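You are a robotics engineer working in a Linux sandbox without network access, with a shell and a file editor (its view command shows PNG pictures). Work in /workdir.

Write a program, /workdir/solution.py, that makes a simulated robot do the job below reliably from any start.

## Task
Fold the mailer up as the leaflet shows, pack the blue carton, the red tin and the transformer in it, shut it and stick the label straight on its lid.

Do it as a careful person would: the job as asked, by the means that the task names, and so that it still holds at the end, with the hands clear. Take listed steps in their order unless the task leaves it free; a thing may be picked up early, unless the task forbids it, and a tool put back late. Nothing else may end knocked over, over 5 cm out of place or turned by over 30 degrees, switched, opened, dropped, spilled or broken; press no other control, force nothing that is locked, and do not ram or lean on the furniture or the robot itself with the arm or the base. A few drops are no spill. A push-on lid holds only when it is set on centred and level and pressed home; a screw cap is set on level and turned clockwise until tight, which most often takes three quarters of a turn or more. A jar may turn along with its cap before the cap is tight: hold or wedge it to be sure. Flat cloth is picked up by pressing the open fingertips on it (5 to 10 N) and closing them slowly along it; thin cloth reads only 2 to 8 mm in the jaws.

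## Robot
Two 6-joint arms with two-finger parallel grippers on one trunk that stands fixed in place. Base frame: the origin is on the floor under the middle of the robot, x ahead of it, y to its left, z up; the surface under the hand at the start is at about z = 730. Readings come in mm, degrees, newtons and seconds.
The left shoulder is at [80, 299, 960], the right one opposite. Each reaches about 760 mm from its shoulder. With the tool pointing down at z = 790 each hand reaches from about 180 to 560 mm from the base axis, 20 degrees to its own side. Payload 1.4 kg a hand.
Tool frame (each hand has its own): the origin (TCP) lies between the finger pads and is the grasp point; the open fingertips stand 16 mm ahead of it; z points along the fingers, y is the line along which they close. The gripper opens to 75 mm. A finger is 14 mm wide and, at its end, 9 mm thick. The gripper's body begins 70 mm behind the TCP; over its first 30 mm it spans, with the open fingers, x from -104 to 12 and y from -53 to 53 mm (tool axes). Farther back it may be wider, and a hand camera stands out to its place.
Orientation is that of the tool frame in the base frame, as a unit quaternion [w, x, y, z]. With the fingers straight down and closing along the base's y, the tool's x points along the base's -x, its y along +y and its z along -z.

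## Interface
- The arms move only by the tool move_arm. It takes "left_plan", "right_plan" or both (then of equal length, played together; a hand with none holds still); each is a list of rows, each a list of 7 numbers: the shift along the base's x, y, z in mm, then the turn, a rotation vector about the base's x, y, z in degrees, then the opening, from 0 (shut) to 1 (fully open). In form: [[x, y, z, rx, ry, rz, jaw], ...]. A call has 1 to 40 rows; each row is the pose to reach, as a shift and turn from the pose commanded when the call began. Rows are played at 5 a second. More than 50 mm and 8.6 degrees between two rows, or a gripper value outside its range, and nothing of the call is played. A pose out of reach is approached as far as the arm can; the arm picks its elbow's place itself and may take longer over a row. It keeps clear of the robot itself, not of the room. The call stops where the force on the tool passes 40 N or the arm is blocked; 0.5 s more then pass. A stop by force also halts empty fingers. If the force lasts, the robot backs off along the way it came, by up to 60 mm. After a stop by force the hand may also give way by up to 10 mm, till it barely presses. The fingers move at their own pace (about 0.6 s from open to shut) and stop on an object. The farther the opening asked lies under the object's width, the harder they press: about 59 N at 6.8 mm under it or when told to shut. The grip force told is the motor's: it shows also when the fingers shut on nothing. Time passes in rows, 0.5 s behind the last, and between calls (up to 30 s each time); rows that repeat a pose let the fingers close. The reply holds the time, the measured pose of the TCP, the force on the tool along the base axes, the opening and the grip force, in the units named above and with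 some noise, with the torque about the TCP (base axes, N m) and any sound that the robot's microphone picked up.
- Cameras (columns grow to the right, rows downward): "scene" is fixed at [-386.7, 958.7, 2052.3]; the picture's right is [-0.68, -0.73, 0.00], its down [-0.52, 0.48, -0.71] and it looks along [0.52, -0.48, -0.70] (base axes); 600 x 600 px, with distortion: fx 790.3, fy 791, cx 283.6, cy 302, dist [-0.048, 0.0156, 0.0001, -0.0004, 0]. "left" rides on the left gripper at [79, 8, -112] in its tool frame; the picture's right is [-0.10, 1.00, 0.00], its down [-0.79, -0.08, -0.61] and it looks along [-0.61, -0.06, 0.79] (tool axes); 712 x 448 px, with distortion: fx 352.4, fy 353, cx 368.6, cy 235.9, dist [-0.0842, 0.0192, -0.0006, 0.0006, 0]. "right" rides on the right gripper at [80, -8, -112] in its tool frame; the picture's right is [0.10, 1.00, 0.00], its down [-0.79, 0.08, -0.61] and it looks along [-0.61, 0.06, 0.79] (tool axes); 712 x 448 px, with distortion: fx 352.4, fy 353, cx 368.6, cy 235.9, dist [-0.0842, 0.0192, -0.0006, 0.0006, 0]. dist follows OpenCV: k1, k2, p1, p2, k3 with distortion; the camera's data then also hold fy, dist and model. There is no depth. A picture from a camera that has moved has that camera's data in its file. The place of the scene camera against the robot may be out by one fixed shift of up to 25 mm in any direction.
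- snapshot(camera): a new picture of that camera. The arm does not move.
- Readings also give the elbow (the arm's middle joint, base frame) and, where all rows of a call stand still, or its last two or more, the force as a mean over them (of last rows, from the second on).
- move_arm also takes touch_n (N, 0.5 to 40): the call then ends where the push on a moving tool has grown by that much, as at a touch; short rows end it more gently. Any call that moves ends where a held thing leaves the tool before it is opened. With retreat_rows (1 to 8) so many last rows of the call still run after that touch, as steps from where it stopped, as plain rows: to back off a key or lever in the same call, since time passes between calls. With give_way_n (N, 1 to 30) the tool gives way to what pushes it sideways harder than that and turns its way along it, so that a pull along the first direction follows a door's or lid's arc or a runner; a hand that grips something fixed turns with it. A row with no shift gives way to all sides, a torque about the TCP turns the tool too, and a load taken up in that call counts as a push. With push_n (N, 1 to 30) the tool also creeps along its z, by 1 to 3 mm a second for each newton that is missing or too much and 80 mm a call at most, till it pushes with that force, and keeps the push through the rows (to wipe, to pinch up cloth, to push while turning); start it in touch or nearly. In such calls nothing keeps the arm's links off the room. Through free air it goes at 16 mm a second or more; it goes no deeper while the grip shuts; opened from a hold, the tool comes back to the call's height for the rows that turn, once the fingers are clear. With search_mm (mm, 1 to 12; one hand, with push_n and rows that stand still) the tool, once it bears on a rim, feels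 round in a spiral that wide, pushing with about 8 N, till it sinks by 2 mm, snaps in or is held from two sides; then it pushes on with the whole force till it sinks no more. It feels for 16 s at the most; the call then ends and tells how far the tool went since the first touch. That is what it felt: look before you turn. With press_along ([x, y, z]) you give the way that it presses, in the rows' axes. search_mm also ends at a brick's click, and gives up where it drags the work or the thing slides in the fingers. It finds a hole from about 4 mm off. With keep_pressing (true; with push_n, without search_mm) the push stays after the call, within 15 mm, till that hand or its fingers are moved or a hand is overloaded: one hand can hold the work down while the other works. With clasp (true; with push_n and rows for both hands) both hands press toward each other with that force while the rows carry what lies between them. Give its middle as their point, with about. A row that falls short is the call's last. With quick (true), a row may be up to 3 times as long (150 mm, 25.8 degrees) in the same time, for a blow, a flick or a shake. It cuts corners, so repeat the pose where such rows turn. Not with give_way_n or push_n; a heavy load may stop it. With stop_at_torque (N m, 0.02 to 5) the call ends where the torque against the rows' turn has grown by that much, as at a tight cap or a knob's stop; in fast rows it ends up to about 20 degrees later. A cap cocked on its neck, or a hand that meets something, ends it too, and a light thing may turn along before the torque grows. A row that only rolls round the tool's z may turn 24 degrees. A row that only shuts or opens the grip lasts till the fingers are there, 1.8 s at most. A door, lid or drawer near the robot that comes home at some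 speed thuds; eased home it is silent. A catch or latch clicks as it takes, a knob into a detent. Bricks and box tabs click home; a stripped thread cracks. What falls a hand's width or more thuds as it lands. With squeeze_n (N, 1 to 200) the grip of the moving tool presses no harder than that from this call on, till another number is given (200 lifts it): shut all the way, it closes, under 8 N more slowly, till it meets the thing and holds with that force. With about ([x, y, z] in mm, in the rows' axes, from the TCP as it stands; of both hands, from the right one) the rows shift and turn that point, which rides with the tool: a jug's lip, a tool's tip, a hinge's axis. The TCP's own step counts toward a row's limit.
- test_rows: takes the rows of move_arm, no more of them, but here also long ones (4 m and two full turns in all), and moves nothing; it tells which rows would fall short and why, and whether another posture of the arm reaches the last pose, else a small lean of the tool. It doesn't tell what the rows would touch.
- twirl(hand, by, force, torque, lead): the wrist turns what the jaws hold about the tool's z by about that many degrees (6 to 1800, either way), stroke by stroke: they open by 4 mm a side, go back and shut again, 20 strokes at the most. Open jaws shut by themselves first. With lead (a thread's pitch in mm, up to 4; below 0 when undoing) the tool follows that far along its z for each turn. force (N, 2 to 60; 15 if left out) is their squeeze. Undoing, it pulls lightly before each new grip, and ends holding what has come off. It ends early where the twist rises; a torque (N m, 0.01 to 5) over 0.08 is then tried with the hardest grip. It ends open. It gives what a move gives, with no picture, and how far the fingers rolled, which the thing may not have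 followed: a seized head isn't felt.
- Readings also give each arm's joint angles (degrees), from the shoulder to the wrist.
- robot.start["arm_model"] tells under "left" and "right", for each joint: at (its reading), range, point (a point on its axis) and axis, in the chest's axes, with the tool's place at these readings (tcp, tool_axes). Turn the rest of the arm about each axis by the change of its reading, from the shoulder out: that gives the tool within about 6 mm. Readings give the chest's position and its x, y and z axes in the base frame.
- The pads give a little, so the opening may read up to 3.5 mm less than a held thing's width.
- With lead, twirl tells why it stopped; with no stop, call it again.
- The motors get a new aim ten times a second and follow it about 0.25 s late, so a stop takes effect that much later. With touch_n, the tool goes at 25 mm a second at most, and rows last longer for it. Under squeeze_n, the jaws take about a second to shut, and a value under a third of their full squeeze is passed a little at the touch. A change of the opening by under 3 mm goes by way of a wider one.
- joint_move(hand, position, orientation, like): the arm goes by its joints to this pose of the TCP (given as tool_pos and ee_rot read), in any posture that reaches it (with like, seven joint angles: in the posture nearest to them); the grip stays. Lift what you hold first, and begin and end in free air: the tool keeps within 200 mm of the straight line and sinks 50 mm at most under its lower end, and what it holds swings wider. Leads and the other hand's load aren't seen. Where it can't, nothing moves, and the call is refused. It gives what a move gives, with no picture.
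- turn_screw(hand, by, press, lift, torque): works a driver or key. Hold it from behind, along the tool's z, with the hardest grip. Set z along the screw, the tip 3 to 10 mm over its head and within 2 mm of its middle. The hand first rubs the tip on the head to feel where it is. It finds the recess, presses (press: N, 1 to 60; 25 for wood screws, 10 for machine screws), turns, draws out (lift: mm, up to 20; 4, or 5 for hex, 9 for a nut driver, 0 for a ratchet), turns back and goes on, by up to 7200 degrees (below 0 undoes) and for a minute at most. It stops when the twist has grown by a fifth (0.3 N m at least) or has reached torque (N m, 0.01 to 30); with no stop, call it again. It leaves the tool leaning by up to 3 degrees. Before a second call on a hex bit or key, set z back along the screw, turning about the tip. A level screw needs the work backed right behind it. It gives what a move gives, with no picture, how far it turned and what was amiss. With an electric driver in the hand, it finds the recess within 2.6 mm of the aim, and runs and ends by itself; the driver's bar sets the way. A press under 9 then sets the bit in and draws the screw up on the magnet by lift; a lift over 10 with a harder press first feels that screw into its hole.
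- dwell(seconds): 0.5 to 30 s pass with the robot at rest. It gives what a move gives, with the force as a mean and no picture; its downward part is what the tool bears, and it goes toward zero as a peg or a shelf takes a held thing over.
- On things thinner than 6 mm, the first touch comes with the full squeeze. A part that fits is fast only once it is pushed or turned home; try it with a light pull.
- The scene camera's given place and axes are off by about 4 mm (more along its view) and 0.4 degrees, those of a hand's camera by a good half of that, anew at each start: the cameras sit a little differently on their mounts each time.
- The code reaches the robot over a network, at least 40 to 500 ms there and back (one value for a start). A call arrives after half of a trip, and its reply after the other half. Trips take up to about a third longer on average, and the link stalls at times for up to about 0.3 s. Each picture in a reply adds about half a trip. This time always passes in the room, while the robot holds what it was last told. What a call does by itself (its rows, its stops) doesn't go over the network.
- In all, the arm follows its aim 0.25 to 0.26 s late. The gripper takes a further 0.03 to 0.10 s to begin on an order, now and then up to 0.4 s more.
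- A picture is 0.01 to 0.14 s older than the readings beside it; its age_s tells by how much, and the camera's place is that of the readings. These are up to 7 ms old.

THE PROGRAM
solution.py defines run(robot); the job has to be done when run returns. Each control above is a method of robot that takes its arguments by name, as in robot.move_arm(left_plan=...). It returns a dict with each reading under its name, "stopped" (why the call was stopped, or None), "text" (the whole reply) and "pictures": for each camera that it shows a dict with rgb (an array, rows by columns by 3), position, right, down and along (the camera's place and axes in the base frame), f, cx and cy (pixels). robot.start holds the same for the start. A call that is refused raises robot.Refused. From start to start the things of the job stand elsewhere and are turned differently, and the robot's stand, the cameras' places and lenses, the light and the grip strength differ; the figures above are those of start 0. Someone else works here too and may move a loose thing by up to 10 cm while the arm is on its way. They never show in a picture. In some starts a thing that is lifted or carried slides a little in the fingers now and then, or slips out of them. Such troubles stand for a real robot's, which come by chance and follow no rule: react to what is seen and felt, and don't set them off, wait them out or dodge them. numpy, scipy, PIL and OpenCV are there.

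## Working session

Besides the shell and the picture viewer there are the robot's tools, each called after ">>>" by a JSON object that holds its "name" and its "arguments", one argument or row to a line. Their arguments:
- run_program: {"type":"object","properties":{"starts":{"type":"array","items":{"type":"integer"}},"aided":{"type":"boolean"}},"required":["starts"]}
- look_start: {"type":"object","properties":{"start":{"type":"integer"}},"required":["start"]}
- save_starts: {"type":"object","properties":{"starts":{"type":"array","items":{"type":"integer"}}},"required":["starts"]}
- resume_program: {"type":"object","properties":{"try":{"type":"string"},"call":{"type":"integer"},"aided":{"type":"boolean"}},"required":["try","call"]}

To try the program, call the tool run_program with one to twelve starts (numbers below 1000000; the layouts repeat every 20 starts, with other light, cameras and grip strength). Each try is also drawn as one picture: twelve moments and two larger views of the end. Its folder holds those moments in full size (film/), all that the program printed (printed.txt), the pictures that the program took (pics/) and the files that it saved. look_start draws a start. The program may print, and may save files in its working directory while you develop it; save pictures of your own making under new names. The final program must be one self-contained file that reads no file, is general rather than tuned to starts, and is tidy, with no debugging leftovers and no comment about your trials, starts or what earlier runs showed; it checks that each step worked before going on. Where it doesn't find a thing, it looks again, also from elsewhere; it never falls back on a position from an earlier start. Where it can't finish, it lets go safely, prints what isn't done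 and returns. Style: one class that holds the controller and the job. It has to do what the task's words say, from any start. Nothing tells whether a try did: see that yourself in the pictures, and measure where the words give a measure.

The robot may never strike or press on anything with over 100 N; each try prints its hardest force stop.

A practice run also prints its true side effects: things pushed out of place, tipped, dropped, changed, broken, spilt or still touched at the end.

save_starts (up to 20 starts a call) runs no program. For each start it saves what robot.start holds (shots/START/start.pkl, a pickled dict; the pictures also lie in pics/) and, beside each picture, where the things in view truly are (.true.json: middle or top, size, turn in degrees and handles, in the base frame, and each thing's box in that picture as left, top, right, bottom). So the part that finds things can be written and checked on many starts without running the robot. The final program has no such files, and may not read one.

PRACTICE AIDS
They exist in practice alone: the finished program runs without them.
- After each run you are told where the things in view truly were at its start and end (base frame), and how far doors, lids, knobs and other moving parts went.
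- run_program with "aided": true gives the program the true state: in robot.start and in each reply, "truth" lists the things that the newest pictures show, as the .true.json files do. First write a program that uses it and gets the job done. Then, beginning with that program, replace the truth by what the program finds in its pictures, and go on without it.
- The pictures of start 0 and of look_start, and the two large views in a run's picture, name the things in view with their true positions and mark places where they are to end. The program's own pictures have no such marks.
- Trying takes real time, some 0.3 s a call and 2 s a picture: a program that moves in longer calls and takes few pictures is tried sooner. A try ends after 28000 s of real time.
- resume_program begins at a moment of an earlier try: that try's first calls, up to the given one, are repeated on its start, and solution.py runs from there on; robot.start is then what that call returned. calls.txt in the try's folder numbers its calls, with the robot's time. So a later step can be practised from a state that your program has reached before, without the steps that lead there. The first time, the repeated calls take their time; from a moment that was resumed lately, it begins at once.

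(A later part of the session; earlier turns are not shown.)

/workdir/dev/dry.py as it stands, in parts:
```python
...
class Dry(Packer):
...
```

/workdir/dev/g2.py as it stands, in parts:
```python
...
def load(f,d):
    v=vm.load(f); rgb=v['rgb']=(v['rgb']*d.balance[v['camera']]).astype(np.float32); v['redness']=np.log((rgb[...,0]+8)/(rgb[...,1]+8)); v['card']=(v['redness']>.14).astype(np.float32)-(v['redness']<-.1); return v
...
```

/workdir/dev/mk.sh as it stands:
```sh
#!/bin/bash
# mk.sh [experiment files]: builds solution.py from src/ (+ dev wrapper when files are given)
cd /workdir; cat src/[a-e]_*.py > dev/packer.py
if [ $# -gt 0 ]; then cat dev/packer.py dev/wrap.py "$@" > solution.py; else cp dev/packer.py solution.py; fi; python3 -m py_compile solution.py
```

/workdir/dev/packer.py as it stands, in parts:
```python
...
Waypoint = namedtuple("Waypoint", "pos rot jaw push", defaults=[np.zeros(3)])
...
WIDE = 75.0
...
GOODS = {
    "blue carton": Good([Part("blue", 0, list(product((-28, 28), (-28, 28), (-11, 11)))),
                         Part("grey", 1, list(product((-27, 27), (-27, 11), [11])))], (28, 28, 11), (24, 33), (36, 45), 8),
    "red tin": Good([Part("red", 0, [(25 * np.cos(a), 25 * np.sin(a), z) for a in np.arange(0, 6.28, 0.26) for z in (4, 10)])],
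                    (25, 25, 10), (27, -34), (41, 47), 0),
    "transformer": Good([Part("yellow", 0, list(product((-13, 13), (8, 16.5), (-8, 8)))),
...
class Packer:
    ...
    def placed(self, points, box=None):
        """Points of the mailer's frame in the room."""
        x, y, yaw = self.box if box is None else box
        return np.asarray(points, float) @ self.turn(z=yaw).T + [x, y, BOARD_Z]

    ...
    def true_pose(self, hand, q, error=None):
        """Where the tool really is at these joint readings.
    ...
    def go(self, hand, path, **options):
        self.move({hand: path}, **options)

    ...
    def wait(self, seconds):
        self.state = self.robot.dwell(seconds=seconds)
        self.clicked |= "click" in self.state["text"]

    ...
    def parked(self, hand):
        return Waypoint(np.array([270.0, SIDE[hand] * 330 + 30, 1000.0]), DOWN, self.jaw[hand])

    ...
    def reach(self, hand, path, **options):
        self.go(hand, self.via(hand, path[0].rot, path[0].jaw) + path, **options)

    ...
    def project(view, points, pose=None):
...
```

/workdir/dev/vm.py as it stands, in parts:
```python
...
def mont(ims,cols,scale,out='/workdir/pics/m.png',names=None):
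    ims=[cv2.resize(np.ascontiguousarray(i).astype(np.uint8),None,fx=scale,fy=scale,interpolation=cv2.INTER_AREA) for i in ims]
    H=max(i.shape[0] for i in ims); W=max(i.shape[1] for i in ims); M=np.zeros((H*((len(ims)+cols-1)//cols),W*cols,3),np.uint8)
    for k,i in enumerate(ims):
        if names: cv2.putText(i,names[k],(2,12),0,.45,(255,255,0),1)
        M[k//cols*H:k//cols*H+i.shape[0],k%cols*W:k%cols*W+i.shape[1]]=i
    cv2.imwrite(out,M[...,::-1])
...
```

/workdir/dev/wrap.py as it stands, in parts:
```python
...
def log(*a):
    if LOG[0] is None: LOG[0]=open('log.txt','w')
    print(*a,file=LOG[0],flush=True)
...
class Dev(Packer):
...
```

```bash
cd /workdir; sed -n '/== step 6/,$p' runs/097_start24/log.txt | grep -v "look l\|look r" | cut -c1-170
```

```text
== step 6 packing the goods call 170 clock 454 real 935
#171 pack_goods:1 r e(-1,1,-0) F(-2,-0,-1) w74.9
  travel #1 r11
#172 pack_goods:3 l e(2,0,-0) F(-4,-0,-2) w74.8
#174 find_good:7 l e(1,1,1) F(3,2,1) w74.8
  fit tran [ 77.  332.4  11. ] [133.7   0.    0. ] q 0.67 err [6.3 0.7 0. ] -1
#176 find_good:7 l e(0,0,-3) F(1,0,2) w74.8
  fit red  [302.4 284.3   5.3] [-18.4   0.8  20. ] q 0.88 err [ 4.8 -3.9 -1.7] -33
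#178 find_good:7 l e(-1,0,1) F(4,1,1) w74.8
  fit blue [212.1 212.9  11. ] [160.9   0.    0. ] q 0.58 err [ 6.3 -0.5  0. ] -0
  grasp h-19 p36 r10 #0
#180 pick:14 l e(2,-1,2) F(5,1,-1) w74.8
  fit blue [210.9 212.7  11. ] [160.4   0.    0. ] q 0.67 err [ 5.1 -0.7  0. ] -1
  grasp h-19 p36 r10 #0
#182 pick:20 l e(2,-1,2) F(3,2,-1) w74.8
#183 pick:21 l e(2,-0,-1) F(1,0,2) w74.8
#184 pick:21 l e(2,-0,1) F(-4,-1,1) w74.8
#185 pick:21 l e(2,-1,1) F(-2,0,-0) w74.8
#186 pick:23 l e(1,-1,-0) F(-0,-0,1) w74.8
#187 pick:25 blue(580,381,752 y161 t0) l e(1,-1,-0) F(-1,0,1) w54.2
#188 pick:30 blue(577,380,827 y161 t0) l e(1,-0,4) F(-0,-1,-2) w54.2
  travel #3 r13
#189 stow:13 blue(394,194,851 y-179 t7) l e(2,-0,0) F(-1,2,-1) w54.2
#190 stow:16 blue(394,194,823 y-179 t7) l e(3,0,0) F(0,0,1) w54.2
#191 stow:16 l e(3,-0,1) F(-3,0,-0) w54.2
#192 stow:17 blue(399,192,765 y-179 t7) l e(1,0,0) F(-1,-1,1) w54.2
#193 stow:18 blue(401,193,758 y-179 t7) l e(2,-0,1) F(-3,1,3) w54.2
#194 stow:19 blue(401,194,755 y-179 t0) l e(-1,-0,1) F(-1,0,-2) w60.1
#195 stow:22 l e(0,-2,0) F(-1,-1,-0) w75.1
#196 locate:3 l e(0,-2,0) F(-2,-1,-2) w75.1 r e(-1,1,-0) F(0,0,1) w74.9
  located [389.8 152.8   1.3] err [-0.6 -1.7 -0.1] n 400 lid 0 flap 0
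#199 find_good:7 l e(1,-1,0) F(2,0,0) w75.1
  fit blue [22.9 32.1 13.6] [181.1   0.    0. ] q 0.49 err [-0.4 -1.1 -0.4] 0
  grasp h28 p59 roll r6 #312
  travel #2 r33
#201 pick:14 l e(2,-1,-0) F(-0,-0,1) w66.8
  fit red  [304.2 286.    7.5] [-18.7   1.1  19.2] q 0.89 err [ 7.1 -2.9  0.5] -34
  grasp h-3 p59 r6 #49
#203 pick:20 l e(-1,-1,-3) F(0,-0,1) w66.8
#204 pick:21 l e(1,1,-1) F(-5,-2,1) w66.8
#205 pick:21 l e(2,1,-1) F(-4,-1,0) w66.8
#206 pick:23 l e(1,-0,-1) F(-1,-1,1) w66.8
#207 pick:25 red (670,454,748 y14 t20) l e(-1,0,-0) F(4,1,0) w48.8
#208 pick:30 red (666,453,822 y14 t21) l e(1,1,6) F(-3,1,-2) w48.8
  travel #3 r5
#209 stow:13 red (400,127,851 y16 t15) l e(3,1,1) F(-2,2,-0) w48.8
#210 stow:16 red (399,127,822 y17 t15) l e(4,-0,2) F(0,-0,0) w48.8
#211 stow:16 red (403,126,823 y17 t15) l e(3,-0,2) F(-2,0,-1) w48.8
#212 stow:17 red (405,128,767 y17 t15) l e(3,-1,2) F(-0,0,1) w48.8
#213 stow:18 red (408,128,763 y17 t15) l e(2,-1,1) F(-3,2,4) w48.8
#214 stow:19 M(378,160,742) y3 t0 tR=88.3 blue(402,197,755 y-179 t0) red (407,125,754 y19 t0) l e(-1,1,1) F(-0,0,-2) w54.8
  travel #1 r5
#215 stow:22 l e(-1,0,0) F(-4,-0,-1) w74.2
#216 locate:3 l e(-1,1,0) F(-2,-1,-2) w74.2 r e(-1,1,0) F(1,1,-1) w74.9
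  located [388.6 150.8   2.2] err [-0.8 -1.6 -0.2] n 405 lid 0 flap 0
  travel #1 r17
#219 find_good:7 l e(1,1,1) F(-2,1,-1) w74.2
  fit red  [ 28.9 -33.8  12.6] [18.3  0.   0. ] q 0.91 err [ 0.3  0.7 -0.4] -1
  grasp h43 p50 r9 #52
  travel #1 r13
#221 pick:14 l e(2,0,1) F(-1,-0,1) w60.5
  fit tran [ 81.3 334.2  11. ] [134.5   0.    0. ] q 0.79 err [4.4 1.5 0. ] -0
  grasp h44 p50 r9 #52
#223 pick:20 l e(1,0,1) F(2,0,0) w60.5
#224 pick:21 l e(1,-1,-1) F(0,0,1) w60.5
#225 pick:23 l e(1,1,0) F(-2,-2,2) w60.5
#226 pick:25 l e(-0,2,0) F(-1,0,2) w43.4
#227 pick:30 tran(437,465,827 y134 t1) l e(4,4,6) F(2,2,-3) w43.4
#228 stow:13 tran(380,383,846 y93 t3) l e(1,0,4) F(3,1,-3) w43.4
#229 stow:16 tran(379,383,819 y93 t4) l e(3,-0,3) F(0,-0,1) w43.4
#230 stow:16 tran(382,384,822 y93 t4) l e(2,0,3) F(0,1,0) w43.4
#231 stow:17 tran(381,384,759 y93 t4) l e(5,-1,3) F(-1,0,0) w43.4
#232 stow:18 tran(384,384,753 y93 t4) l e(4,0,3) F(-1,1,2) w43.4
#233 stow:19 tran(384,384,752 y93 t0) l e(1,-0,2) F(1,0,-3) w49.6
#234 stow:22 l e(1,-0,1) F(-3,-1,-1) w74.8
#235 locate:3 l e(1,-0,1) F(-2,-1,0) w74.8 r e(-0,-0,0) F(-3,-1,-1) w74.9
  located [389.8 150.9   2.3] err [ 0.3 -1.6 -0.1] n 348 lid -0 flap 0
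#238 find_good:7 l e(0,1,2) F(3,0,-0) w74.8
  fit tran [ 17.1 225.5  11. ] [92.5  0.   0. ] q 0.63 err [2.5 0.4 0. ] -1
  grasp h2 p14 r11 #0
#240 pick:14 l e(1,-2,0) F(2,0,-0) w60.5
  fit tran [ 17.7 224.3  11. ] [91.8  0.   0. ] q 0.68 err [ 3.1 -0.7  0. ] -1
  grasp h1 p14 r11 #0
#242 pick:20 l e(0,-3,0) F(-2,1,-1) w60.5
#243 pick:21 l e(-0,-1,-1) F(-0,0,2) w60.5
#244 pick:23 l e(1,-1,-1) F(-1,-0,1) w60.5
#245 pick:25 l e(0,-1,-1) F(1,0,1) w43.5
#246 pick:30 tran(383,383,830 y93 t0) l e(0,1,1) F(2,0,-2) w43.5
  travel #1 r11
#247 stow:13 tran(347,125,847 y93 t6) l e(1,2,3) F(-1,1,-1) w43.5
#248 stow:16 tran(347,126,820 y93 t6) l e(3,1,2) F(0,0,-0) w43.5
#249 stow:16 tran(350,126,821 y93 t6) l e(1,1,2) F(-2,1,-1) w43.5
#250 stow:17 tran(350,127,765 y93 t6) l e(3,0,-0) F(0,-1,0) w43.5
#251 stow:18 tran(352,128,758 y93 t6) l e(3,-1,0) F(-2,-0,-1) w43.5
#252 stow:19 tran(352,127,755 y94 t0) l e(0,1,2) F(0,0,-2) w49.6
  travel #1 r14
#253 stow:22 l e(-0,0,1) F(-2,-0,0) w75.1
#254 locate:3 l e(-1,0,1) F(-2,-1,-1) w75.1 r e(0,-0,-0) F(-2,-2,-1) w74.9
  located [389.  149.9   2.6] err [-0.4 -2.6  0.1] n 405 lid 0 flap 0
#257 find_good:7 l e(1,0,2) F(-1,1,0) w75.1
  fit tran [-26.  -29.3  13.6] [93.9  0.   0. ] q 0.63 err [ 0.9  0.  -0.4] -0
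#259 pack_goods:10 l e(1,1,2) F(-4,-2,-0) w75.1
== step 7 the lid's wings call 260 clock 657 real 1429
#261 fold_wings:20 l e(0,-2,1) F(1,0,1) w45.2 r e(2,-1,-1) F(-4,-2,-1) w44.9
#262 fold_wings:21 M(382,160,742) y2 t0 lid=3.6 wL=0.3 blue(406,198,755 y-178 t0) red (410,126,754 y19 t0) tran(355,128,755 y93 t0) l e(1,-2,1) F(2,-0,2) w1.7 r e(1,-1,-1
#263 fold_wings:23 M(381,161,743) y3 t1 wL=83.9 wR=83 blue(404,199,756 y-178 t1) l e(1,-2,2) F(0,1,-2) w1.8 r e(0,-1,-1) F(-1,-3,0) w1.5
#264 fold_wings:24 M(381,161,742) y3 t0 wL=43.9 wR=43.4 l e(-0,-0,2) F(-0,-2,-2) w22.7 r e(-2,-0,1) F(2,2,-0) w22.3
#265 fold_wings:25 lid=1.4 wL=51 l e(-0,-1,2) F(3,1,-0) w41.6 r e(1,1,-1) F(-4,-2,-0) w42.4
#266 fold_wings:26 M(380,161,742) y4 t0 wL=124 wR=105 l e(1,4,-1) F(0,2,0) w42.0 r e(1,-4,-5) F(-0,-3,1) w42.4
#267 fold_wings:27 M(382,163,743) y5 t0 lid=3.3 flap=-0.9 wL=160 wR=149 blue(404,202,755 y-176 t0) red (411,130,754 y21 t0) tran(356,130,755 y96 t0) l e(1,1,-0) F(0,5,1) 
#268 fold_wings:28
#269 fold_wings:29 M(382,163,742) y5 t0 flap=1.3 wL=91.3 wR=85 l e(0,1,0) F(-2,-2,-2) w70.0 r e(-0,1,2) F(1,1,-0) w69.6
#270 locate:3 l e(2,1,1) F(3,0,1) w74.5 r e(-1,-0,-0) F(2,1,0) w74.7
  located [393.5 155.4   4.1] err [ 0.  -0.1 -0.3] n 376 lid 2 flap 0
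  support 0.71 against {'left wing': 45}
  support 0.76 against {'right wing': 45}
== step 8 the tuck flap call 273 clock 687 real 1488
#274 crease_flap:11 lid=1.5 r e(0,-1,-2) F(-5,-2,-1) w44.8
#275 crease_flap:12 r e(-1,-1,-2) F(-2,-1,1) w2.1
#276 crease_flap:14 M(383,163,742) y5 t0 lid=-0.1 flap=76.3 r e(1,-0,0) F(-1,-2,3) w2.1
#277 crease_flap:15 lid=2.6 flap=74.4 r e(1,1,3) F(-1,0,6) w60.8
#278 crease_flap:16 flap=115 r e(-2,1,-1) F(-2,-1,5) w61.0
#279 crease_flap:21 flap=118
#280 crease_flap:22 lid=-1.2 flap=67.5 tL=93.1 r e(-2,-0,-2) F(2,3,-1) w60.3
#281 locate:3 l e(1,0,1) F(2,-1,1) w74.5 r e(-1,1,-1) F(-3,-1,-1) w74.7
  located [394.5 153.5   4.5] err [ 0.1 -2.   0.1] n 312 lid -1 flap 68
== step 9 shutting the lid call 284 clock 710 real 1531
#285 shut_lid:20 r e(1,1,-3) F(-0,0,2) w64.1
#286 shut_lid:21 lid=10.4 flap=107 r e(-4,2,4) F(0,-0,5) w64.2
#287 shut_lid:23 M(382,163,742) y5 t0 flap=119 r e(1,0,3) F(5,1,1) w30.7
   ! #288 stopped in row 1 (right hand): the held thing left the tool
#289 shut_lid:24 B=91.3 lid=60.1 flap=116 wR=88.1 r e(1,2,3) F(-1,-2,3) w32.7
#290 shut_lid:25 M(383,164,742) y5 t0 lid=73.4 r e(0,2,3) F(-2,-2,4) w32.6
#291 shut_lid:26 F=84.7 lid=75.8 flap=97.4 r e(-2,1,4) F(2,2,0) w60.7
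#292 shut_lid:29 lid=91 flap=88.4 r e(-2,1,4) F(-2,-1,9) w61.7
#293 shut_lid:30
#294 shut_lid:31 r e(3,1,5) F(-1,0,-2) w61.7
#295 locate:3 l e(0,-1,1) F(-0,0,0) w74.5 r e(1,-0,-1) F(-3,-1,-1) w74.6
  located [395.  154.5   4.4] err [ 0.6 -1.9 -0. ] n 423 front 85
  support 0.84 against {'lid': 80}
== step 10 the label call 300 clock 741 real 1582
  peek #12 r6
#301 see_label:2 r e(1,-1,-0) F(2,1,2) w74.6
  fit labe [ 133.8 -288.6   75. ] [-0.8  0.   0. ] q 0.98 err [-2.9 -5.4  0. ] -1
#303 take_label:11 r e(3,2,1) F(-2,-1,2) w29.9
#304 take_label:12 r e(1,1,0) F(-1,-1,2) w29.9
#305 take_label:12 r e(1,0,-1) F(0,1,2) w29.9
#306 take_label:12 r e(1,0,-1) F(0,0,2) w29.9
#307 take_label:12 r e(1,1,-0) F(-0,0,1) w29.9
#308 take_label:13 labe(545,-110,823 y-90 t0) r e(-2,1,-8) F(-3,-0,5) w0.0
#309 take_label:14 labe(506,-110,877 y-89 t37) r e(-2,-1,-0) F(2,1,0) w0.0
#310 label_in_hand:3 labe(385,144,868 y-89 t46) r e(2,0,-1) F(1,3,0) w0.0
#311 label_in_hand:4 l e(0,1,1) F(-2,1,0) w0.0
  fit labe [  1.7 -18.7 126.3] [ 0.6  0.  45. ] q 0.88 err [ 1.8  0.6 -0.7] -0
#313 label_in_hand:8 l e(-0,-1,-1) F(1,-1,1) w0.0
#314 lay_label:9 labe(397,143,838 y-85 t46) r e(0,2,0) F(1,4,-1) w0.0
#315 lay_label:9 labe(398,145,841 y-85 t45) r e(0,2,-2) F(-1,-2,0) w0.0
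#316 lay_label:9 r e(-0,2,-3) F(-2,-3,-0) w0.0
#317 lay_label:9 labe(398,146,839 y-85 t46) r e(-0,1,-2) F(-1,-2,0) w0.0
#318 lay_label:11 labe(389,145,809 y-85 t4) r e(-0,0,-3) F(1,1,2) w0.0
#319 lay_label:12 labe(387,145,806 y-85 t2) r e(-0,-0,1) F(1,-1,-1) w14.8
#320 lay_label:13 labe(386,144,800 y-85 t2) r e(1,0,4) F(2,-0,-2) w14.8
#321 lay_label:14 r e(1,3,0) F(-3,-2,-1) w74.6
#322 locate:3 l e(0,-0,-0) F(2,2,0) w75.2 r e(1,3,-0) F(-2,-1,-1) w74.6
  located [393.6 155.4   4. ] err [-0.9 -1.  -0.5] n 436 
#325 press_label:5 r e(-0,-1,0) F(2,1,1) w74.6
#326 press_label:6 l e(3,0,-0) F(-3,2,0) w0.0
#328 press_label:8 l e(0,-0,2) F(0,0,-2) w0.0
#330 press_label:8 l e(1,1,2) F(1,-1,-1) w26.1
#332 press_label:8 l e(0,-0,2) F(1,-0,-1) w51.8
#333 press_label:10 l e(1,2,3) F(-1,-1,-1) w51.8
#334 locate:3 l e(-1,-0,0) F(-0,-1,-0) w75.1 r e(1,1,1) F(1,1,1) w74.6
  located [394.5 155.7   4.1] err [ 0.  -0.7 -0.3] n 422 
  support 0.84 against {'lid': 80}
#337 see_label:2 r e(-1,-1,-2) F(-2,-3,-0) w74.6
  fit labe [ -0.6 -19.3  60. ] [4.2 0.  0. ] q 0.97 err [-2.2  0.   1. ] -1
#340 work:5 l e(-3,-0,1) F(2,-0,1) w75.1 r e(-0,1,2) F(-1,0,-0) w74.6
DONE clock 849.6
real 1733 s
```

```bash
cd /workdir; cat /tmp/t8.py; sed -n '/== step 6/,$p' runs/097_start21/log.txt | grep -v "look l\|look r" | cut -c1-170 | tail -18; cat dev/vm.py; cat dev/plan.py | head -60
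```

```text
import sys,glob,pickle; sys.path.insert(0,'/workdir/dev')
from dry import *
import vm,cv2
d=Dry(9); ims=[]; names=[]
for n in (20,21,22,23,24,25,27,31,33,38,39):
    for f in sorted(glob.glob('/workdir/runs/097_start%d/views/*left.pkl'%n)):
        v=vm.load(f)
        if v['caller'].startswith('pack_goods'): break
    h=v['home']; xs=np.arange(60,260,1.)+h[0]; ys=np.arange(300,460,1.)+h[1]
    r=d.plan_view(v,v['redness'],xs,ys,741+86); w=d.plan_view(v,v['warmth'],xs,ys,741+86)
    prof=np.median(r,0); i=np.argmax(np.convolve(prof>.16,np.ones(12),'valid')==12)
    print(n,'mailer y %.0f'%(h[1]-v['offs'][1]),'yaw %.1f'%h[2],'edge rel %.0f'%(ys[i]-h[1]),'abs %.0f'%(ys[i]-v['offs'][1]),'cam',(v['pos']-[*h[:2],741]).astype(int),np.round(prof[i-20:i+25:5]*100).astype(int))
    ims.append(d.plan_view(v,v['rgb'],xs,ys,741+86)[::-1,::-1]); names.append(str(n))
vm.mont(ims,6,1.4,names=names)
#208 stow:18 blue(382,154,759 y90 t7) l e(1,-1,0) F(-2,1,1) w54.2
#209 stow:19 M(359,122,742) y-1 t0 blue(382,155,755 y90 t0) l e(2,0,1) F(1,0,-2) w60.2
  travel #1 r19
#210 stow:22 l e(-0,0,0) F(-2,0,-1) w75.0
#211 locate:3 l e(-1,0,-0) F(-3,-1,-0) w75.0 r e(-1,1,1) F(-1,-0,-1) w74.6
  located [351.4 122.4  -0.5] err [-0.4 -0.9 -0. ] n 396 lid 1 flap 0
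#214 find_good:7 l e(1,-0,1) F(2,-1,0) w75.0
  fit blue [24.8 33.5 13.6] [90.2  0.   0. ] q 0.66 err [ 1.7 -0.6 -0.4] 0
  grasp h52 p47 r5 #13
#216 pick:14 l e(1,2,1) F(0,-0,1) w67.1
  fit red  [ 48.6 335.4  10. ] [5. 0. 0.] q 0.96 err [-2.  -0.9  0. ] 12
  grasp h50 p47 r6 #13
#218 pick:20 l e(2,1,2) F(2,0,-1) w67.1
#219 pick:21 l e(0,0,-0) F(0,-1,2) w67.1
   ! #220 stopped in row 6 (left hand): the force on the tool passed its limit at 57 N (the readings are from after the stop)
#220 pick:23 l e(0,0,0) F(1,-5,-0) w71.4
FAILED Failed('stopped in row 6 (left hand): the force on the tool passed its limit at 57 N (the readings are from after the stop); the commanded pose is now the measured
real 1236 s
import sys,pickle,numpy as np,cv2
def load(f):
    v=pickle.load(open(f,'rb')); rgb=v['rgb']=v['rgb'].astype(np.float32)
    v['redness']=np.log((rgb[...,0]+8)/(rgb[...,1]+8)); v['warmth']=rgb[...,0]-.5*(rgb[...,1]+rgb[...,2]); v['card']=(v['redness']>.15).astype(np.float32)-(v['redness']<-.1); return v
def mont(ims,cols,scale,out='/workdir/pics/m.png',names=None):
    ims=[cv2.resize(np.ascontiguousarray(i).astype(np.uint8),None,fx=scale,fy=scale,interpolation=cv2.INTER_AREA) for i in ims]
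    H=max(i.shape[0] for i in ims); W=max(i.shape[1] for i in ims); M=np.zeros((H*((len(ims)+cols-1)//cols),W*cols,3),np.uint8)
    for k,i in enumerate(ims):
        if names: cv2.putText(i,names[k],(2,12),0,.45,(255,255,0),1)
        M[k//cols*H:k//cols*H+i.shape[0],k%cols*W:k%cols*W+i.shape[1]]=i
    cv2.imwrite(out,M[...,::-1])
if __name__=='__main__':
    fs=sys.argv[3:]; mont([load(f)['rgb'] for f in fs],int(sys.argv[1]),float(sys.argv[2]),names=[f.split('/')[-3][4:]+' '+f.split('/')[-1][:-4] for f in fs])
"""vectorised clearance planner. everything in the mailer frame (z above the board)."""
import numpy as np,cv2
from scipy.spatial.transform import Rotation as Ro
np.set_printoptions(precision=1,suppress=True,linewidth=170)
def T(x=0.,y=0.,z=0.): return Ro.from_rotvec([x,y,z],degrees=True).as_matrix()
DOWN=np.diag([-1.,1,-1]); c=lambda a:np.cos(np.radians(a)); s=lambda a:np.sin(np.radians(a))
U=lambda v:v/np.linalg.norm(v,axis=-1,keepdims=True)
LAY=[(316,52),(322,166),(378,175),(425,60)]
def ori(lean,toward,yaw):
    """top of the tool leans by `lean` toward compass direction `toward` (0=+x, 90=+y); yaw about own axis"""
    return T(-lean*s(toward),lean*c(toward),0)@T(z=yaw)@DOWN
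def tool_spheres(jaw):
    S=[];L=[]
    for sg in(-1,1):
        y=sg*37.5*jaw
        for z,x0,th in((12.2,-7,7.5),(5,-13,8),(-3,-21,10),(-13,-31,13),(-25,-43,16),(-38,-55,19),(-52,-85,23)):
            r=th/2
            for x in np.linspace(x0+r,7-r,int((7-x0)/th)+1): S.append((x,y+sg*r,z,r)); L.append(('tip' if z>0 else 'fin')+'-+'[sg>0])
    for x in np.linspace(-91,-1,6):
        for y in np.linspace(-40,40,5): S.append((x,y,-80,15)); L.append('body')
    for x in(-99,7):
        for y in(-48,48):
            for z in(-75,-95): S.append((x,y,z,6)); L.append('body')
    for z in(-110,-130,-151,-171): S.append((-44,0,z,33)); L.append('wrist')
    S+= [(88,0,-127,19),(60,0,-115,8),(35,0,-105,8),(10,0,-100,10)]; L+=['cam']*4
    return np.array(S),L
def arm(hand,M,pos,R,jaw):
    """pos (N,3) TCP in the mailer frame, R (N,3,3). returns spheres (N,K,4), labels, joint margin (N), joints"""
    base=np.array([60-M[0],(300 if hand=='left' else -300)-M[1],219.])
    W=pos+R@np.array([-44,0,-166.]); t=R[:,:,2]
    r=W-base; r[:,2]=0; r=U(r); n=np.cross([0,0,1.],r); Z=np.array([0,0,1.])
    l=U(t-np.sum(t*n,1,keepdims=True)*n); u=np.cross(l,n)
    j6=90+np.degrees(np.arcsin(np.clip(np.sum(t*n,1),-1,1)))
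    J5=W-74*l; Sh=base+20*r; d=J5-Sh; a=np.sum(d*r,1); b=d[:,2]; D=np.hypot(a,b)
    ce=(D**2-264**2-252.2**2)/(2*264*252.2); el=np.arccos(np.clip(ce,-1,1))
    j2=np.arctan2(a,b)-np.arctan2(252.2*np.sin(el),264+252.2*np.cos(el))
    E=Sh+264*(np.sin(j2)[:,None]*r+np.cos(j2)[:,None]*Z)
    j5=(np.degrees(np.arctan2(np.sum(l*r,1),l[:,2])-j2-el)-13.76+180)%360-180
    j7=np.degrees(np.arctan2(np.sum(np.cross(-R[:,:,0],u)*t,1),np.sum(-R[:,:,0]*u,1)))
    j4=np.degrees(el)+13.76
    marg=np.min([88-abs(j5),88-abs(j6-90),118-abs(j7),j4-35,175-j4],0)
    S,L=tool_spheres(jaw); out=[np.concatenate([pos[:,None]+np.einsum('nij,kj->nki',R,S[:,:3]),np.broadcast_to(S[None,:,3:],(len(pos),len(S),1))],2)]; L=list(L)
    def add(a,b,rad,k,name):
        w=np.linspace(0,1,k)[None,:,None]; P=a[:,None]*(1-w)+b[:,None]*w
        out.append(np.concatenate([P,np.full(P.shape[:2]+(1,),rad)],2)); L.extend([name]*k)
    add(W+45*u,W+80*u,31,3,'motor'); add(W+60*u,J5+10*u,28,3,'link4'); add(J5-12*n,J5+12*n,34,2,'j5'); add(J5,E,30,8,'fore')
    return np.concatenate(out,1),np.array(L),marg,np.stack([np.degrees(j2),j4,j5,j6,j7],1)
def boxd(S,lo,hi):
    q=np.maximum(np.array(lo)-S[...,:3],S[...,:3]-np.array(hi))
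    return np.linalg.norm(np.maximum(q,0),axis=-1)+np.minimum(q.max(-1),0)-S[...,3]
def rect(x0,x1,y0,y1): return [(x0,y0),(x1,y0),(x1,y1),(x0,y1)]
PAN={'floor':(None,None,None,rect(-59,59,-93,93)),'F':('floor',(-59,0),(0,1,0),rect(-117.5,-59,-90,90)),'B':('floor',(59,0),(0,-1,0),rect(59,117.5,-90,90)),
 'lid':('B',(117.5,0),(0,-1,0),rect(117.5,232,-82,82)),'flap':('lid',(232,0),(0,-1,0),[(232,-78),(270,-78),(284,-62),(284,62),(270,78),(232,78)])}
for k,g in(('L',1),('R',-1)):
    m=lambda P,sx=1:[(sx*x,g*y) for x,y in P]; ear=[(62,90),(115.5,90),(113.5,120),(99.5,146),(62,146)]
    PAN['eF'+k]=('F',(0,90*g),(g,0,0),m(ear,-1)); PAN['eB'+k]=('B',(0,90*g),(g,0,0),m(ear))
    PAN['w'+k]=('lid',(0,82*g),(g,0,0),m([(119,82),(226,82),(208,132),(168,132),(137,113),(122,94)]))
    PAN['o'+k]=('floor',(0,93*g),(g,0,0),m(rect(-60.5,60.5,93,151.5))); PAN['t'+k]=('o'+k,(0,151.5*g),(g,0,0),m(rect(-57,57,151.5,158.5))); PAN['i'+k]=('t'+k,(0,158.5*g),(g,0,0),m(rect(-55,55,158.5,216)))
def frames(A):
    F={}
```

```bash
cd /workdir; sed -n '/== step 6/,$p' runs/097_start33/log.txt | cut -c1-150 | head -34; echo; sed -n '/== step 6/,$p' runs/097_start22/log.txt | grep -v "look l\|look r" | cut -c1-150 | grep -n "fit\|grasp" | tail -32 | head -20
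```

```text
== step 6 packing the goods call 177 clock 467 real 981
#178 pack_goods:1 r e(-0,1,-2) F(-2,-0,-2) w74.9
  travel #1 r14
#179 pack_goods:3 l e(0,1,1) F(-3,-1,-0) w74.7
#180 look left
#181 find_good:7 l e(-1,0,0) F(-3,-1,-0) w74.7
#182 look left
  fit tran [ 83.  350.1  11. ] [-8.3  0.   0. ] q 0.59 err [2.8 1.1 0. ] -0
#183 find_good:7 l e(-0,0,-1) F(-4,0,-1) w74.7
#184 look left
  fit red  [142.3 232.6  10. ] [14.1  0.   0. ] q 0.91 err [1.1 0.8 0. ] 42
#185 find_good:7 l e(-0,-1,-0) F(-2,0,1) w74.7
#186 look left
  fit blue [306.4 298.3   7.4] [185.2  -0.   12.5] q 0.65 err [ 4.9  1.2 -0.6] -1
  grasp h5 p42 r5 #1
#187 pick:14 l e(-5,-0,-4) F(-7,-1,-0) w74.7
#188 look left
  fit blue [345.6 300.7  25.9] [184.1  -0.8  12.2] q 0.81 err [43.9  4.9 17.9] -2
#189 find_good:7 l e(5,-0,6) F(7,1,-1) w74.7
#190 look left
#191 find_good:7 l e(0,1,-1) F(-5,-0,-2) w74.7
#192 look left
#193 find_good:7 l e(1,-0,2) F(6,1,-1) w74.7
#194 look left
  fit blue [307.2 299.4   8.5] [185.9   0.   12. ] q 0.66 err [5.6 2.3 0.5] -0
  grasp h5 p42 r7 #1
#195 pick:14 l e(-4,-0,-6) F(-7,-1,1) w74.7
#196 look left
  fit blue [339.8 299.1  19.1] [183.6  -1.9  15.8] q 0.80 err [38.3  3.1 11.1] -2
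#197 find_good:7 l e(3,0,0) F(6,2,-0) w74.7
#198 look left
#199 find_good:7 l e(2,0,2) F(3,0,-0) w74.7
#200 look left
#201 find_good:7 l e(-2,-1,-1) F(-6,-1,-0) w74.7

14:  grasp h92 p36 r8 #34
33:  fit blue [25.9 32.8 13.6] [11.5  0.   0. ] q 0.39 err [ 0.6 -1.4 -0.4] -1
34:  grasp h35 p47 roll r4 #164
37:  fit red  [311.5 298.8   3.1] [-10.9   1.6  11.8] q 0.87 err [ 6.7  1.2 -0.9] -37
38:  grasp h34 p41 roll r4 #168
57:  fit red  [ 25.8 -32.9  12.6] [17.1  0.   0. ] q 0.92 err [ 2.3  0.2 -0.4] 22
58:  grasp h-29 p20 r10 #1
61:  fit tran [260.  103.9  11. ] [244.3   0.    0. ] q -0.06 err [19.2 -4.9  0. ] 3
62:  fit tran [247.1 123.3  10.2] [259.2 -10.5 -20.7] q 0.00 err [ 5.  13.6 -0.8] 18
66:  fit tran [202.5 121.7  11. ] [60.4  0.   0. ] q 0.28 err [-39.4   9.1   0. ] -1
67:  fit tran [209.  121.2  -2.5] [63.9  6.7 -2.2] q 0.50 err [-32.9   9.  -13.5] 3
68:  grasp h-26 p14 roll r-1 #36
70:  fit tran [228.7 121.7  11. ] [58.9  0.   0. ] q -0.71 err [-13.3  10.8   0. ] -2
71:  fit tran [242.3 113.3  -7.6] [ 64.1 -10.9 -34.6] q -0.45 err [  0.8   3.3 -18.6] 3
74:  fit tran [246.  108.6  11. ] [241.3   0.    0. ] q 0.65 err [ 4.8 -1.1  0. ] 0
75:  grasp h-28 p20 r9 #1
77:  fit tran [264.7 104.7  11. ] [245.   0.   0.] q -0.06 err [23.7 -3.8  0. ] 4
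78:  fit tran [248.5 119.6  12.1] [261.9 -12.  -21.1] q 0.01 err [ 6.6 10.   1.1] 21
82:  fit tran [208.7 119.4  11. ] [60.2  0.   0. ] q 0.33 err [-33.1   7.2   0. ] -1
83:  grasp h-29 p14 r11 #0
```

```bash
cd /workdir; cat > dev/x_1.py <<'E'
def main(robot):
    d=Dev(robot,'/workdir/runs/092_start9/step6.pkl')
    V=[pickle.load(open('/workdir/runs/097_start33/views/%d_left.pkl'%n,'rb')) for n in (186,188,190,192,194)]
    d.go('right',[d.parked('right')]); d.reach('left',[d.parked('left')])
    for k,v in enumerate(V):
        p,R=d.true_pose('left',v['q']); d.go('left',[Waypoint(p,R,WIDE)],hold=1)
        log(k,'q',np.degrees(v['q']),d.state['left_joint angles'],d.state['clock'])
        if k==0: continue
        G=[]
        for i in range(4):
            r=d.robot.snapshot(camera='left'); P=r['pictures']['left']; g=cv2.cvtColor(P['rgb'][:300].astype(np.uint8),cv2.COLOR_RGB2GRAY).astype(np.float32); G.append((g,r,P))
            if i==2: d.wait(1)
        for g,r,P in G:
            log('   shift',np.array(cv2.phaseCorrelate(G[-1][0],g)[0]),'clock',r.get('clock'),'age',P.get('age_s'),np.array(P['position'])-G[-1][2]['position'],np.degrees(np.array(P['along'])-G[-1][2]['along']),r.get('left_joint angles'),r.get('left_wrist_force'))
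E
dev/mk.sh dev/x_1.py
```

```text
(no output)
```

>>> {"name": "resume_program", "arguments": {
  "try": "092_start9",
  "call": 185,
  "aided": true
}}

```text
start 9: the program ran to its end; ended at 480 s after 7 calls; force stops 1, the hardest at 44 N; side effects: none; picture: runs/098_start9/film.png
truly, at the start (base frame, mm): mailer middle [324.0, 65.0, 742.0], turned -90.0 degrees; blue carton middle [545.0, 303.0, 752.0], turned 91.0 degrees; mailer inside top [328.0, 65.0, 744.0], turned -90.0 degrees; red tin middle [370.0, 329.0, 751.0], turned -144.0 degrees; transformer middle [545.0, 369.0, 752.0], turned 177.0 degrees; label middle [492.0, -210.0, 816.0], turned -90.0 degrees; mailer right front ear middle [237.0, -51.0, 742.0], turned to -0.0 degrees (shut 90.0, open 0.0); mailer right outer wall middle [324.0, -58.0, 742.0], turned to 0.0 degrees (shut 90.0, open 0.0); mailer right wall top middle [324.0, -90.0, 742.0], turned to -0.0 degrees (shut 90.0, open 0.0); mailer right inner wall middle [324.0, -122.0, 742.0], turned to -0.0 degrees (shut 90.0, open 0.0); mailer left inner wall middle [324.0, 252.0, 742.0], turned to -0.0 degrees (shut 90.0, open 0.0); mailer front wall middle [236.0, 65.0, 742.0], turned to 0.0 degrees (shut 90.0, open 0.0); mailer left wall top middle [324.0, 220.0, 742.0], turned to -0.0 degrees (shut 90.0, open 0.0); mailer right back ear middle [411.0, -51.0, 742.0], turned to 0.0 degrees (shut 90.0, open 0.0); mailer left outer wall middle [324.0, 187.0, 742.0], turned to 0.0 degrees (shut 90.0, open 0.0); packing board middle [394.0, 65.0, 735.0], turned -90.0 degrees
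truly, at the end (base frame, mm): mailer middle [350.0, 60.0, 742.0], turned -88.0 degrees; blue carton middle [545.0, 303.0, 752.0], turned 91.0 degrees; mailer inside top [354.0, 60.0, 744.0], turned -88.0 degrees; transformer middle [545.0, 369.0, 752.0], turned 177.0 degrees; label middle [492.0, -210.0, 816.0], turned -90.0 degrees; mailer left lid wing middle [414.0, 166.0, 859.0], turned to -1.2 degrees (shut 90.0, open 0.0); cable reeler crank middle [506.0, 680.0, 1042.0], turned to 0.0 degrees (shut 0.0, open 360.0); mailer left back ear middle [381.0, 151.0, 772.0], turned to 89.5 degrees (shut 90.0, open 0.0); mailer right lid wing middle [422.0, -41.0, 859.0], turned to 0.0 degrees (shut 90.0, open 0.0); mailer left wall top middle [346.0, 150.0, 800.0], turned to 93.5 degrees (shut 90.0, open 0.0); mailer right wall top middle [354.0, -30.0, 800.0], turned to 92.5 degrees (shut 90.0, open 0.0); mailer left inner wall middle [346.0, 146.0, 772.0], turned to 85.8 degrees (shut 90.0, open 0.0); mailer right front ear middle [319.0, -32.0, 772.0], turned to 89.5 degrees (shut 90.0, open 0.0); label feeder middle [530.0, -210.0, 778.0], turned -90.0 degrees; mailer right outer wall middle [354.0, -34.0, 772.0], turned to 89.5 degrees (shut 90.0, open 0.0); mailer lid middle [418.0, 62.0, 858.0], turned to -0.6 degrees (shut 90.0, open 0.0)
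truly, parts that move: mailer right front ear turns from 90 (shut) to 0 (open) degrees: -0 at the start, -16.4 to 164.2 on the way, 89.5 at the end; mailer right outer wall turns from 90 (shut) to 0 (open) degrees: 0 at the start, 0 to 90.5 on the way, 89.5 at the end; mailer right wall top turns from 90 (shut) to 0 (open) degrees: -0 at the start, -0 to 98.8 on the way, 92.5 at the end; mailer right inner wall turns from 90 (shut) to 0 (open) degrees: -0 at the start, -0 to 112.3 on the way, 86.8 at the end; mailer left inner wall turns from 90 (shut) to 0 (open) degrees: -0 at the start, -0 to 102.4 on the way, 85.8 at the end; mailer front wall turns from 90 (shut) to 0 (open) degrees: 0 at the start, 0 to 143.9 on the way, 86.4 at the end; mailer left wall top turns from 90 (shut) to 0 (open) degrees: -0 at the start, -0 to 97.6 on the way, 93.5 at the end; mailer right back ear turns from 90 (shut) to 0 (open) degrees: 0 at the start, -0.3 to 154 on the way, 89.5 at the end
```

```bash
cd /workdir; cat runs/098_start9/log.txt | cut -c1-200; python3 - <<'E'
import pickle,numpy as np
for n in (186,188,190,192,194):
    v=pickle.load(open('/workdir/runs/097_start33/views/%d_left.pkl'%n,'rb')); print(n,np.degrees(v['q']).round(0),v['pos'].round(0))
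E
```

```text
#186 main:3 M(350,60,742) y2 t0 B=85.9 r e(1,-1,1) F(1,-0,-2) w74.5
#187 main:3 tR=92.5 l e(-1,1,1) F(-2,-1,-2) w0.0
#188 main:5 l e(27,1,-8) F(-14,-5,23) w74.5
0 q [-12.1  47.1  67.4  39.2  86.9 -15.7] [-12.0, 45.3, 0.0, 67.4, 46.0, 88.7, -14.5] 477.8
   ! #189 stopped in row 4 (left hand): the force on the tool passed its limit at 44 N (the readings are from after the stop)
#189 main:5 l e(0,0,0) F(-8,-4,12) w74.8
FAILED Failed('stopped in row 4 (left hand): the force on the tool passed its limit at 44 N (the readings are from after the stop); the commanded pose is now the measured one') play:364 < move:302 < m
real 555 s
186 [-12.  47.  67.  39.  87. -16.] [450. 420. 923.]
188 [-9. 71. 26. 50. 91. -9.] [533. 401. 901.]
190 [-12.  53.  58.  43.  87. -16.] [468. 425. 916.]
192 [-11.  55.  39.  75.  90. -16.] [ 432.  414. 1007.]
194 [-12.  48.  66.  40.  87. -16.] [454. 417. 922.]
```

```bash
cd /workdir; sed -i "s/p,R=d.true_pose('left',v\['q'\])/p,R=d.true_pose('left',v['q']+np.radians([13,-2,0,0,0,0]))/" dev/x_1.py; dev/mk.sh dev/x_1.py
```

```text
(no output)
```

>>> {"name": "resume_program", "arguments": {
  "try": "092_start9",
  "call": 185,
  "aided": true
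}}

```text
start 9: the program ran to its end; ended at 494 s after 27 calls; force stops 0; side effects: none; picture: runs/099_start9/film.png
truly, at the start (base frame, mm): mailer middle [324.0, 65.0, 742.0], turned -90.0 degrees; blue carton middle [545.0, 303.0, 752.0], turned 91.0 degrees; mailer inside top [328.0, 65.0, 744.0], turned -90.0 degrees; red tin middle [370.0, 329.0, 751.0], turned -144.0 degrees; transformer middle [545.0, 369.0, 752.0], turned 177.0 degrees; label middle [492.0, -210.0, 816.0], turned -90.0 degrees; mailer right front ear middle [237.0, -51.0, 742.0], turned to -0.0 degrees (shut 90.0, open 0.0); mailer right outer wall middle [324.0, -58.0, 742.0], turned to 0.0 degrees (shut 90.0, open 0.0); mailer right wall top middle [324.0, -90.0, 742.0], turned to -0.0 degrees (shut 90.0, open 0.0); mailer right inner wall middle [324.0, -122.0, 742.0], turned to -0.0 degrees (shut 90.0, open 0.0); mailer left inner wall middle [324.0, 252.0, 742.0], turned to -0.0 degrees (shut 90.0, open 0.0); mailer front wall middle [236.0, 65.0, 742.0], turned to 0.0 degrees (shut 90.0, open 0.0); mailer left wall top middle [324.0, 220.0, 742.0], turned to -0.0 degrees (shut 90.0, open 0.0); mailer right back ear middle [411.0, -51.0, 742.0], turned to 0.0 degrees (shut 90.0, open 0.0); mailer left outer wall middle [324.0, 187.0, 742.0], turned to 0.0 degrees (shut 90.0, open 0.0); packing board middle [394.0, 65.0, 735.0], turned -90.0 degrees
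truly, at the end (base frame, mm): mailer middle [350.0, 60.0, 742.0], turned -88.0 degrees; blue carton middle [545.0, 303.0, 752.0], turned 91.0 degrees; mailer inside top [354.0, 60.0, 744.0], turned -88.0 degrees; transformer middle [545.0, 369.0, 752.0], turned 177.0 degrees; label middle [492.0, -210.0, 816.0], turned -90.0 degrees; mailer left lid wing middle [414.0, 166.0, 859.0], turned to -1.2 degrees (shut 90.0, open 0.0); mailer left back ear middle [381.0, 151.0, 772.0], turned to 89.5 degrees (shut 90.0, open 0.0); mailer lid middle [418.0, 62.0, 858.0], turned to -0.6 degrees (shut 90.0, open 0.0); mailer tuck flap middle [424.0, 63.0, 940.0], turned to -0.0 degrees (shut 90.0, open 0.0); mailer left wall top middle [346.0, 150.0, 800.0], turned to 93.5 degrees (shut 90.0, open 0.0); mailer left inner wall middle [346.0, 146.0, 772.0], turned to 85.8 degrees (shut 90.0, open 0.0); mailer back wall middle [411.0, 62.0, 772.0], turned to 85.9 degrees (shut 90.0, open 0.0); mailer right lid wing middle [422.0, -41.0, 859.0], turned to 0.0 degrees (shut 90.0, open 0.0); mailer leaflet middle [741.0, -6.0, 863.0], turned -85.0 degrees; packing board middle [394.0, 65.0, 735.0], turned -90.0 degrees; mailer right wall top middle [354.0, -30.0, 800.0], turned to 92.5 degrees (shut 90.0, open 0.0)
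truly, parts that move: mailer right front ear turns from 90 (shut) to 0 (open) degrees: -0 at the start, -0 to 89.5 on the way, 89.5 at the end; mailer right outer wall turns from 90 (shut) to 0 (open) degrees: 0 at the start, 0 to 89.5 on the way, 89.5 at the end; mailer right wall top turns from 90 (shut) to 0 (open) degrees: -0 at the start, -0 to 92.5 on the way, 92.5 at the end; mailer right inner wall turns from 90 (shut) to 0 (open) degrees: -0 at the start, -0 to -0 on the way, -0 at the end; mailer left inner wall turns from 90 (shut) to 0 (open) degrees: -0 at the start, -0 to 85.8 on the way, 85.8 at the end; mailer front wall turns from 90 (shut) to 0 (open) degrees: 0 at the start, 0 to 86.4 on the way, 86.4 at the end; mailer left wall top turns from 90 (shut) to 0 (open) degrees: -0 at the start, -0 to 93.5 on the way, 93.5 at the end; mailer right back ear turns from 90 (shut) to 0 (open) degrees: 0 at the start, 0 to 0 on the way, 0 at the end
```

```bash
cd /workdir; cat runs/099_start9/log.txt | cut -c1-200
```

```text
#186 main:3 M(350,60,742) y2 t0 B=85.9 r e(0,-0,1) F(0,-0,-2) w74.5
#187 main:3 tR=92.5 l e(-1,1,1) F(-2,-1,-1) w0.0
#188 main:5 l e(2,-1,0) F(2,0,1) w74.9
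0 q [-12.1  47.1  67.4  39.2  86.9 -15.7] [0.9, 44.9, 0.0, 67.6, 39.4, 87.0, -15.3] 478.0
#189 main:5 l e(6,-2,10) F(6,0,0) w74.9
1 q [-8.9 70.9 26.3 49.8 90.6 -9. ] [3.9, 69.7, 0.0, 26.0, 51.2, 90.2, -9.3] 479.4
#193 main:11
   shift [-0.1 -0.4] clock None age 0.034 [-0.3  0.1  0.9] [-0.   0.  -0.1] None None
   shift [-0.1 -0.2] clock None age 0.031 [0.4 0.2 0.9] [ 0.1 -0.   0.2] None None
   shift [-0.1 -0.1] clock None age 0.019 [0.6 0.2 1. ] [ 0.1 -0.   0.2] None None
   shift [0. 0.] clock None age 0.033 [0. 0. 0.] [0. 0. 0.] None None
#195 main:5 l e(2,-2,3) F(-2,-1,-2) w74.9
2 q [-12.1  53.5  58.5  43.2  86.9 -15.8] [0.7, 51.4, 0.0, 59.1, 42.8, 87.1, -15.6] 483.5
#199 main:11
   shift [ 0. -0.] clock None age 0.021 [-1.   0.1 -1.2] [-0.1  0.  -0.3] None None
   shift [0.1 0.1] clock None age 0.045 [-0.9  0.1 -1.1] [-0.1  0.  -0.3] None None
   shift [0.4 0.9] clock None age 0.033 [-0.2  0.  -0.2] [-0.   0.  -0.1] None None
   shift [0. 0.] clock None age 0.037 [0. 0. 0.] [0. 0. 0.] None None
#201 main:5 l e(0,-2,-3) F(-4,1,-1) w74.9
3 q [-11.2  54.9  39.5  75.4  90.4 -16.2] [1.4, 52.7, 0.0, 39.2, 75.6, 90.0, -16.2] 487.5
#205 main:11
   shift [0.  0.1] clock None age 0.041 [-0.1  0.   0. ] [-0.  0. -0.] None None
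   shift [0.  0.1] clock None age 0.032 [-0.1  0.   0. ] [ 0.  0. -0.] None None
   shift [0.  0.1] clock None age 0.033 [-0.1  0.   0. ] [0. 0. 0.] None None
   shift [0. 0.] clock None age 0.027 [0. 0. 0.] [0. 0. 0.] None None
#207 main:5 l e(-1,-1,2) F(4,0,1) w74.9
4 q [-11.6  48.3  65.7  40.2  87.1 -15.7] [1.3, 46.8, 0.0, 65.0, 40.6, 87.1, -16.1] 491.4
#211 main:11
   shift [ 0.  -0.1] clock None age 0.021 [ 0.1  0.  -0.1] [0. 0. 0.] None None
   shift [ 0. -0.] clock None age 0.022 [ 0.1  0.  -0.1] [0. 0. 0.] None None
   shift [ 0.  -0.1] clock None age 0.033 [ 0.1  0.  -0.1] [0. 0. 0.] None None
   shift [0. 0.] clock None age 0.037 [0. 0. 0.] [0. 0. 0.] None None
real 35 s
```

```bash
cd /workdir; cat > /tmp/t9.py <<'E'
import sys,glob,pickle; sys.path.insert(0,'/workdir/dev')
from dry import *
import vm,cv2
d=Dry(9); ims=[]; names=[]
for f in sys.argv[1:]:
    v=vm.load(f); im=np.ascontiguousarray(v['rgb']).astype(np.uint8)
    for n,g in GOODS.items():
        t=v['T'].get(n)
        if t:
            c=np.array(t['centre'])+[*v['offs'][:2],0]; p=d.project(v,c); cv2.circle(im,tuple(p.astype(int)),5,(255,0,255),2)
            if n in v['truth']: print(f[-12:],n,t['centre'],t.get('box'),p.round(0))
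    h=v['home']; B=d.project(v,d.placed([[x,y,0] for x,y in ((-145,370),(285,370),(285,200),(285,0))],h)); cv2.polylines(im,[B.astype(np.int32)],False,(255,255,0),1)
    print('   mount',v['mount'][0].round(1),np.degrees(v['q']).round(1))
    ims.append(im); names.append(f[-12:-4])
vm.mont(ims,2,.8,names=names)
E
python3 /tmp/t9.py runs/097_start33/views/{186,188,190,192}_left.pkl; grep -n "^18[5-9]\|^19[0-2]" runs/097_start33/calls.txt | cut -c1-200
```

```text
186_left.pkl blue carton [672.0, 416.0, 749.0] None [377. 161.]
186_left.pkl red tin [514.0, 345.0, 751.0] None [176. -66.]
186_left.pkl transformer [449.0, 460.0, 752.0] None [ 519. -535.]
   mount [  80.1    7.7 -111.3] [-12.1  47.1  67.4  39.2  86.9 -15.7]
188_left.pkl blue carton [672.0, 416.0, 749.0] None [377.  51.]
188_left.pkl red tin [514.0, 345.0, 751.0] None [ -418. -1482.]
188_left.pkl transformer [449.0, 460.0, 752.0] None [ 3356. -2757.]
   mount [  80.2    7.9 -111.8] [-8.9 70.9 26.3 49.8 90.6 -9. ]
190_left.pkl blue carton [672.0, 416.0, 749.0] None [371. 160.]
190_left.pkl red tin [514.0, 345.0, 751.0] None [ 138. -105.]
190_left.pkl transformer [449.0, 460.0, 752.0] None [ 539. -784.]
   mount [  78.1    8.1 -113.1] [-12.1  53.5  58.5  43.2  86.9 -15.8]
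192_left.pkl blue carton [672.0, 416.0, 749.0] None [389. 207.]
192_left.pkl red tin [514.0, 345.0, 751.0] None [272.  46.]
192_left.pkl transformer [449.0, 460.0, 752.0] None [ 446. -100.]
   mount [  79.9    7.9 -111.2] [-11.2  54.9  39.5  75.4  90.4 -16.2]
185:185 481.6 s move_arm
186:186 481.8 s snapshot
187:187 486.3 s move_arm
188:188 486.4 s snapshot
189:189 490.1 s move_arm
190:190 490.3 s snapshot
191:191 492.2 s move_arm
192:192 492.3 s snapshot
```

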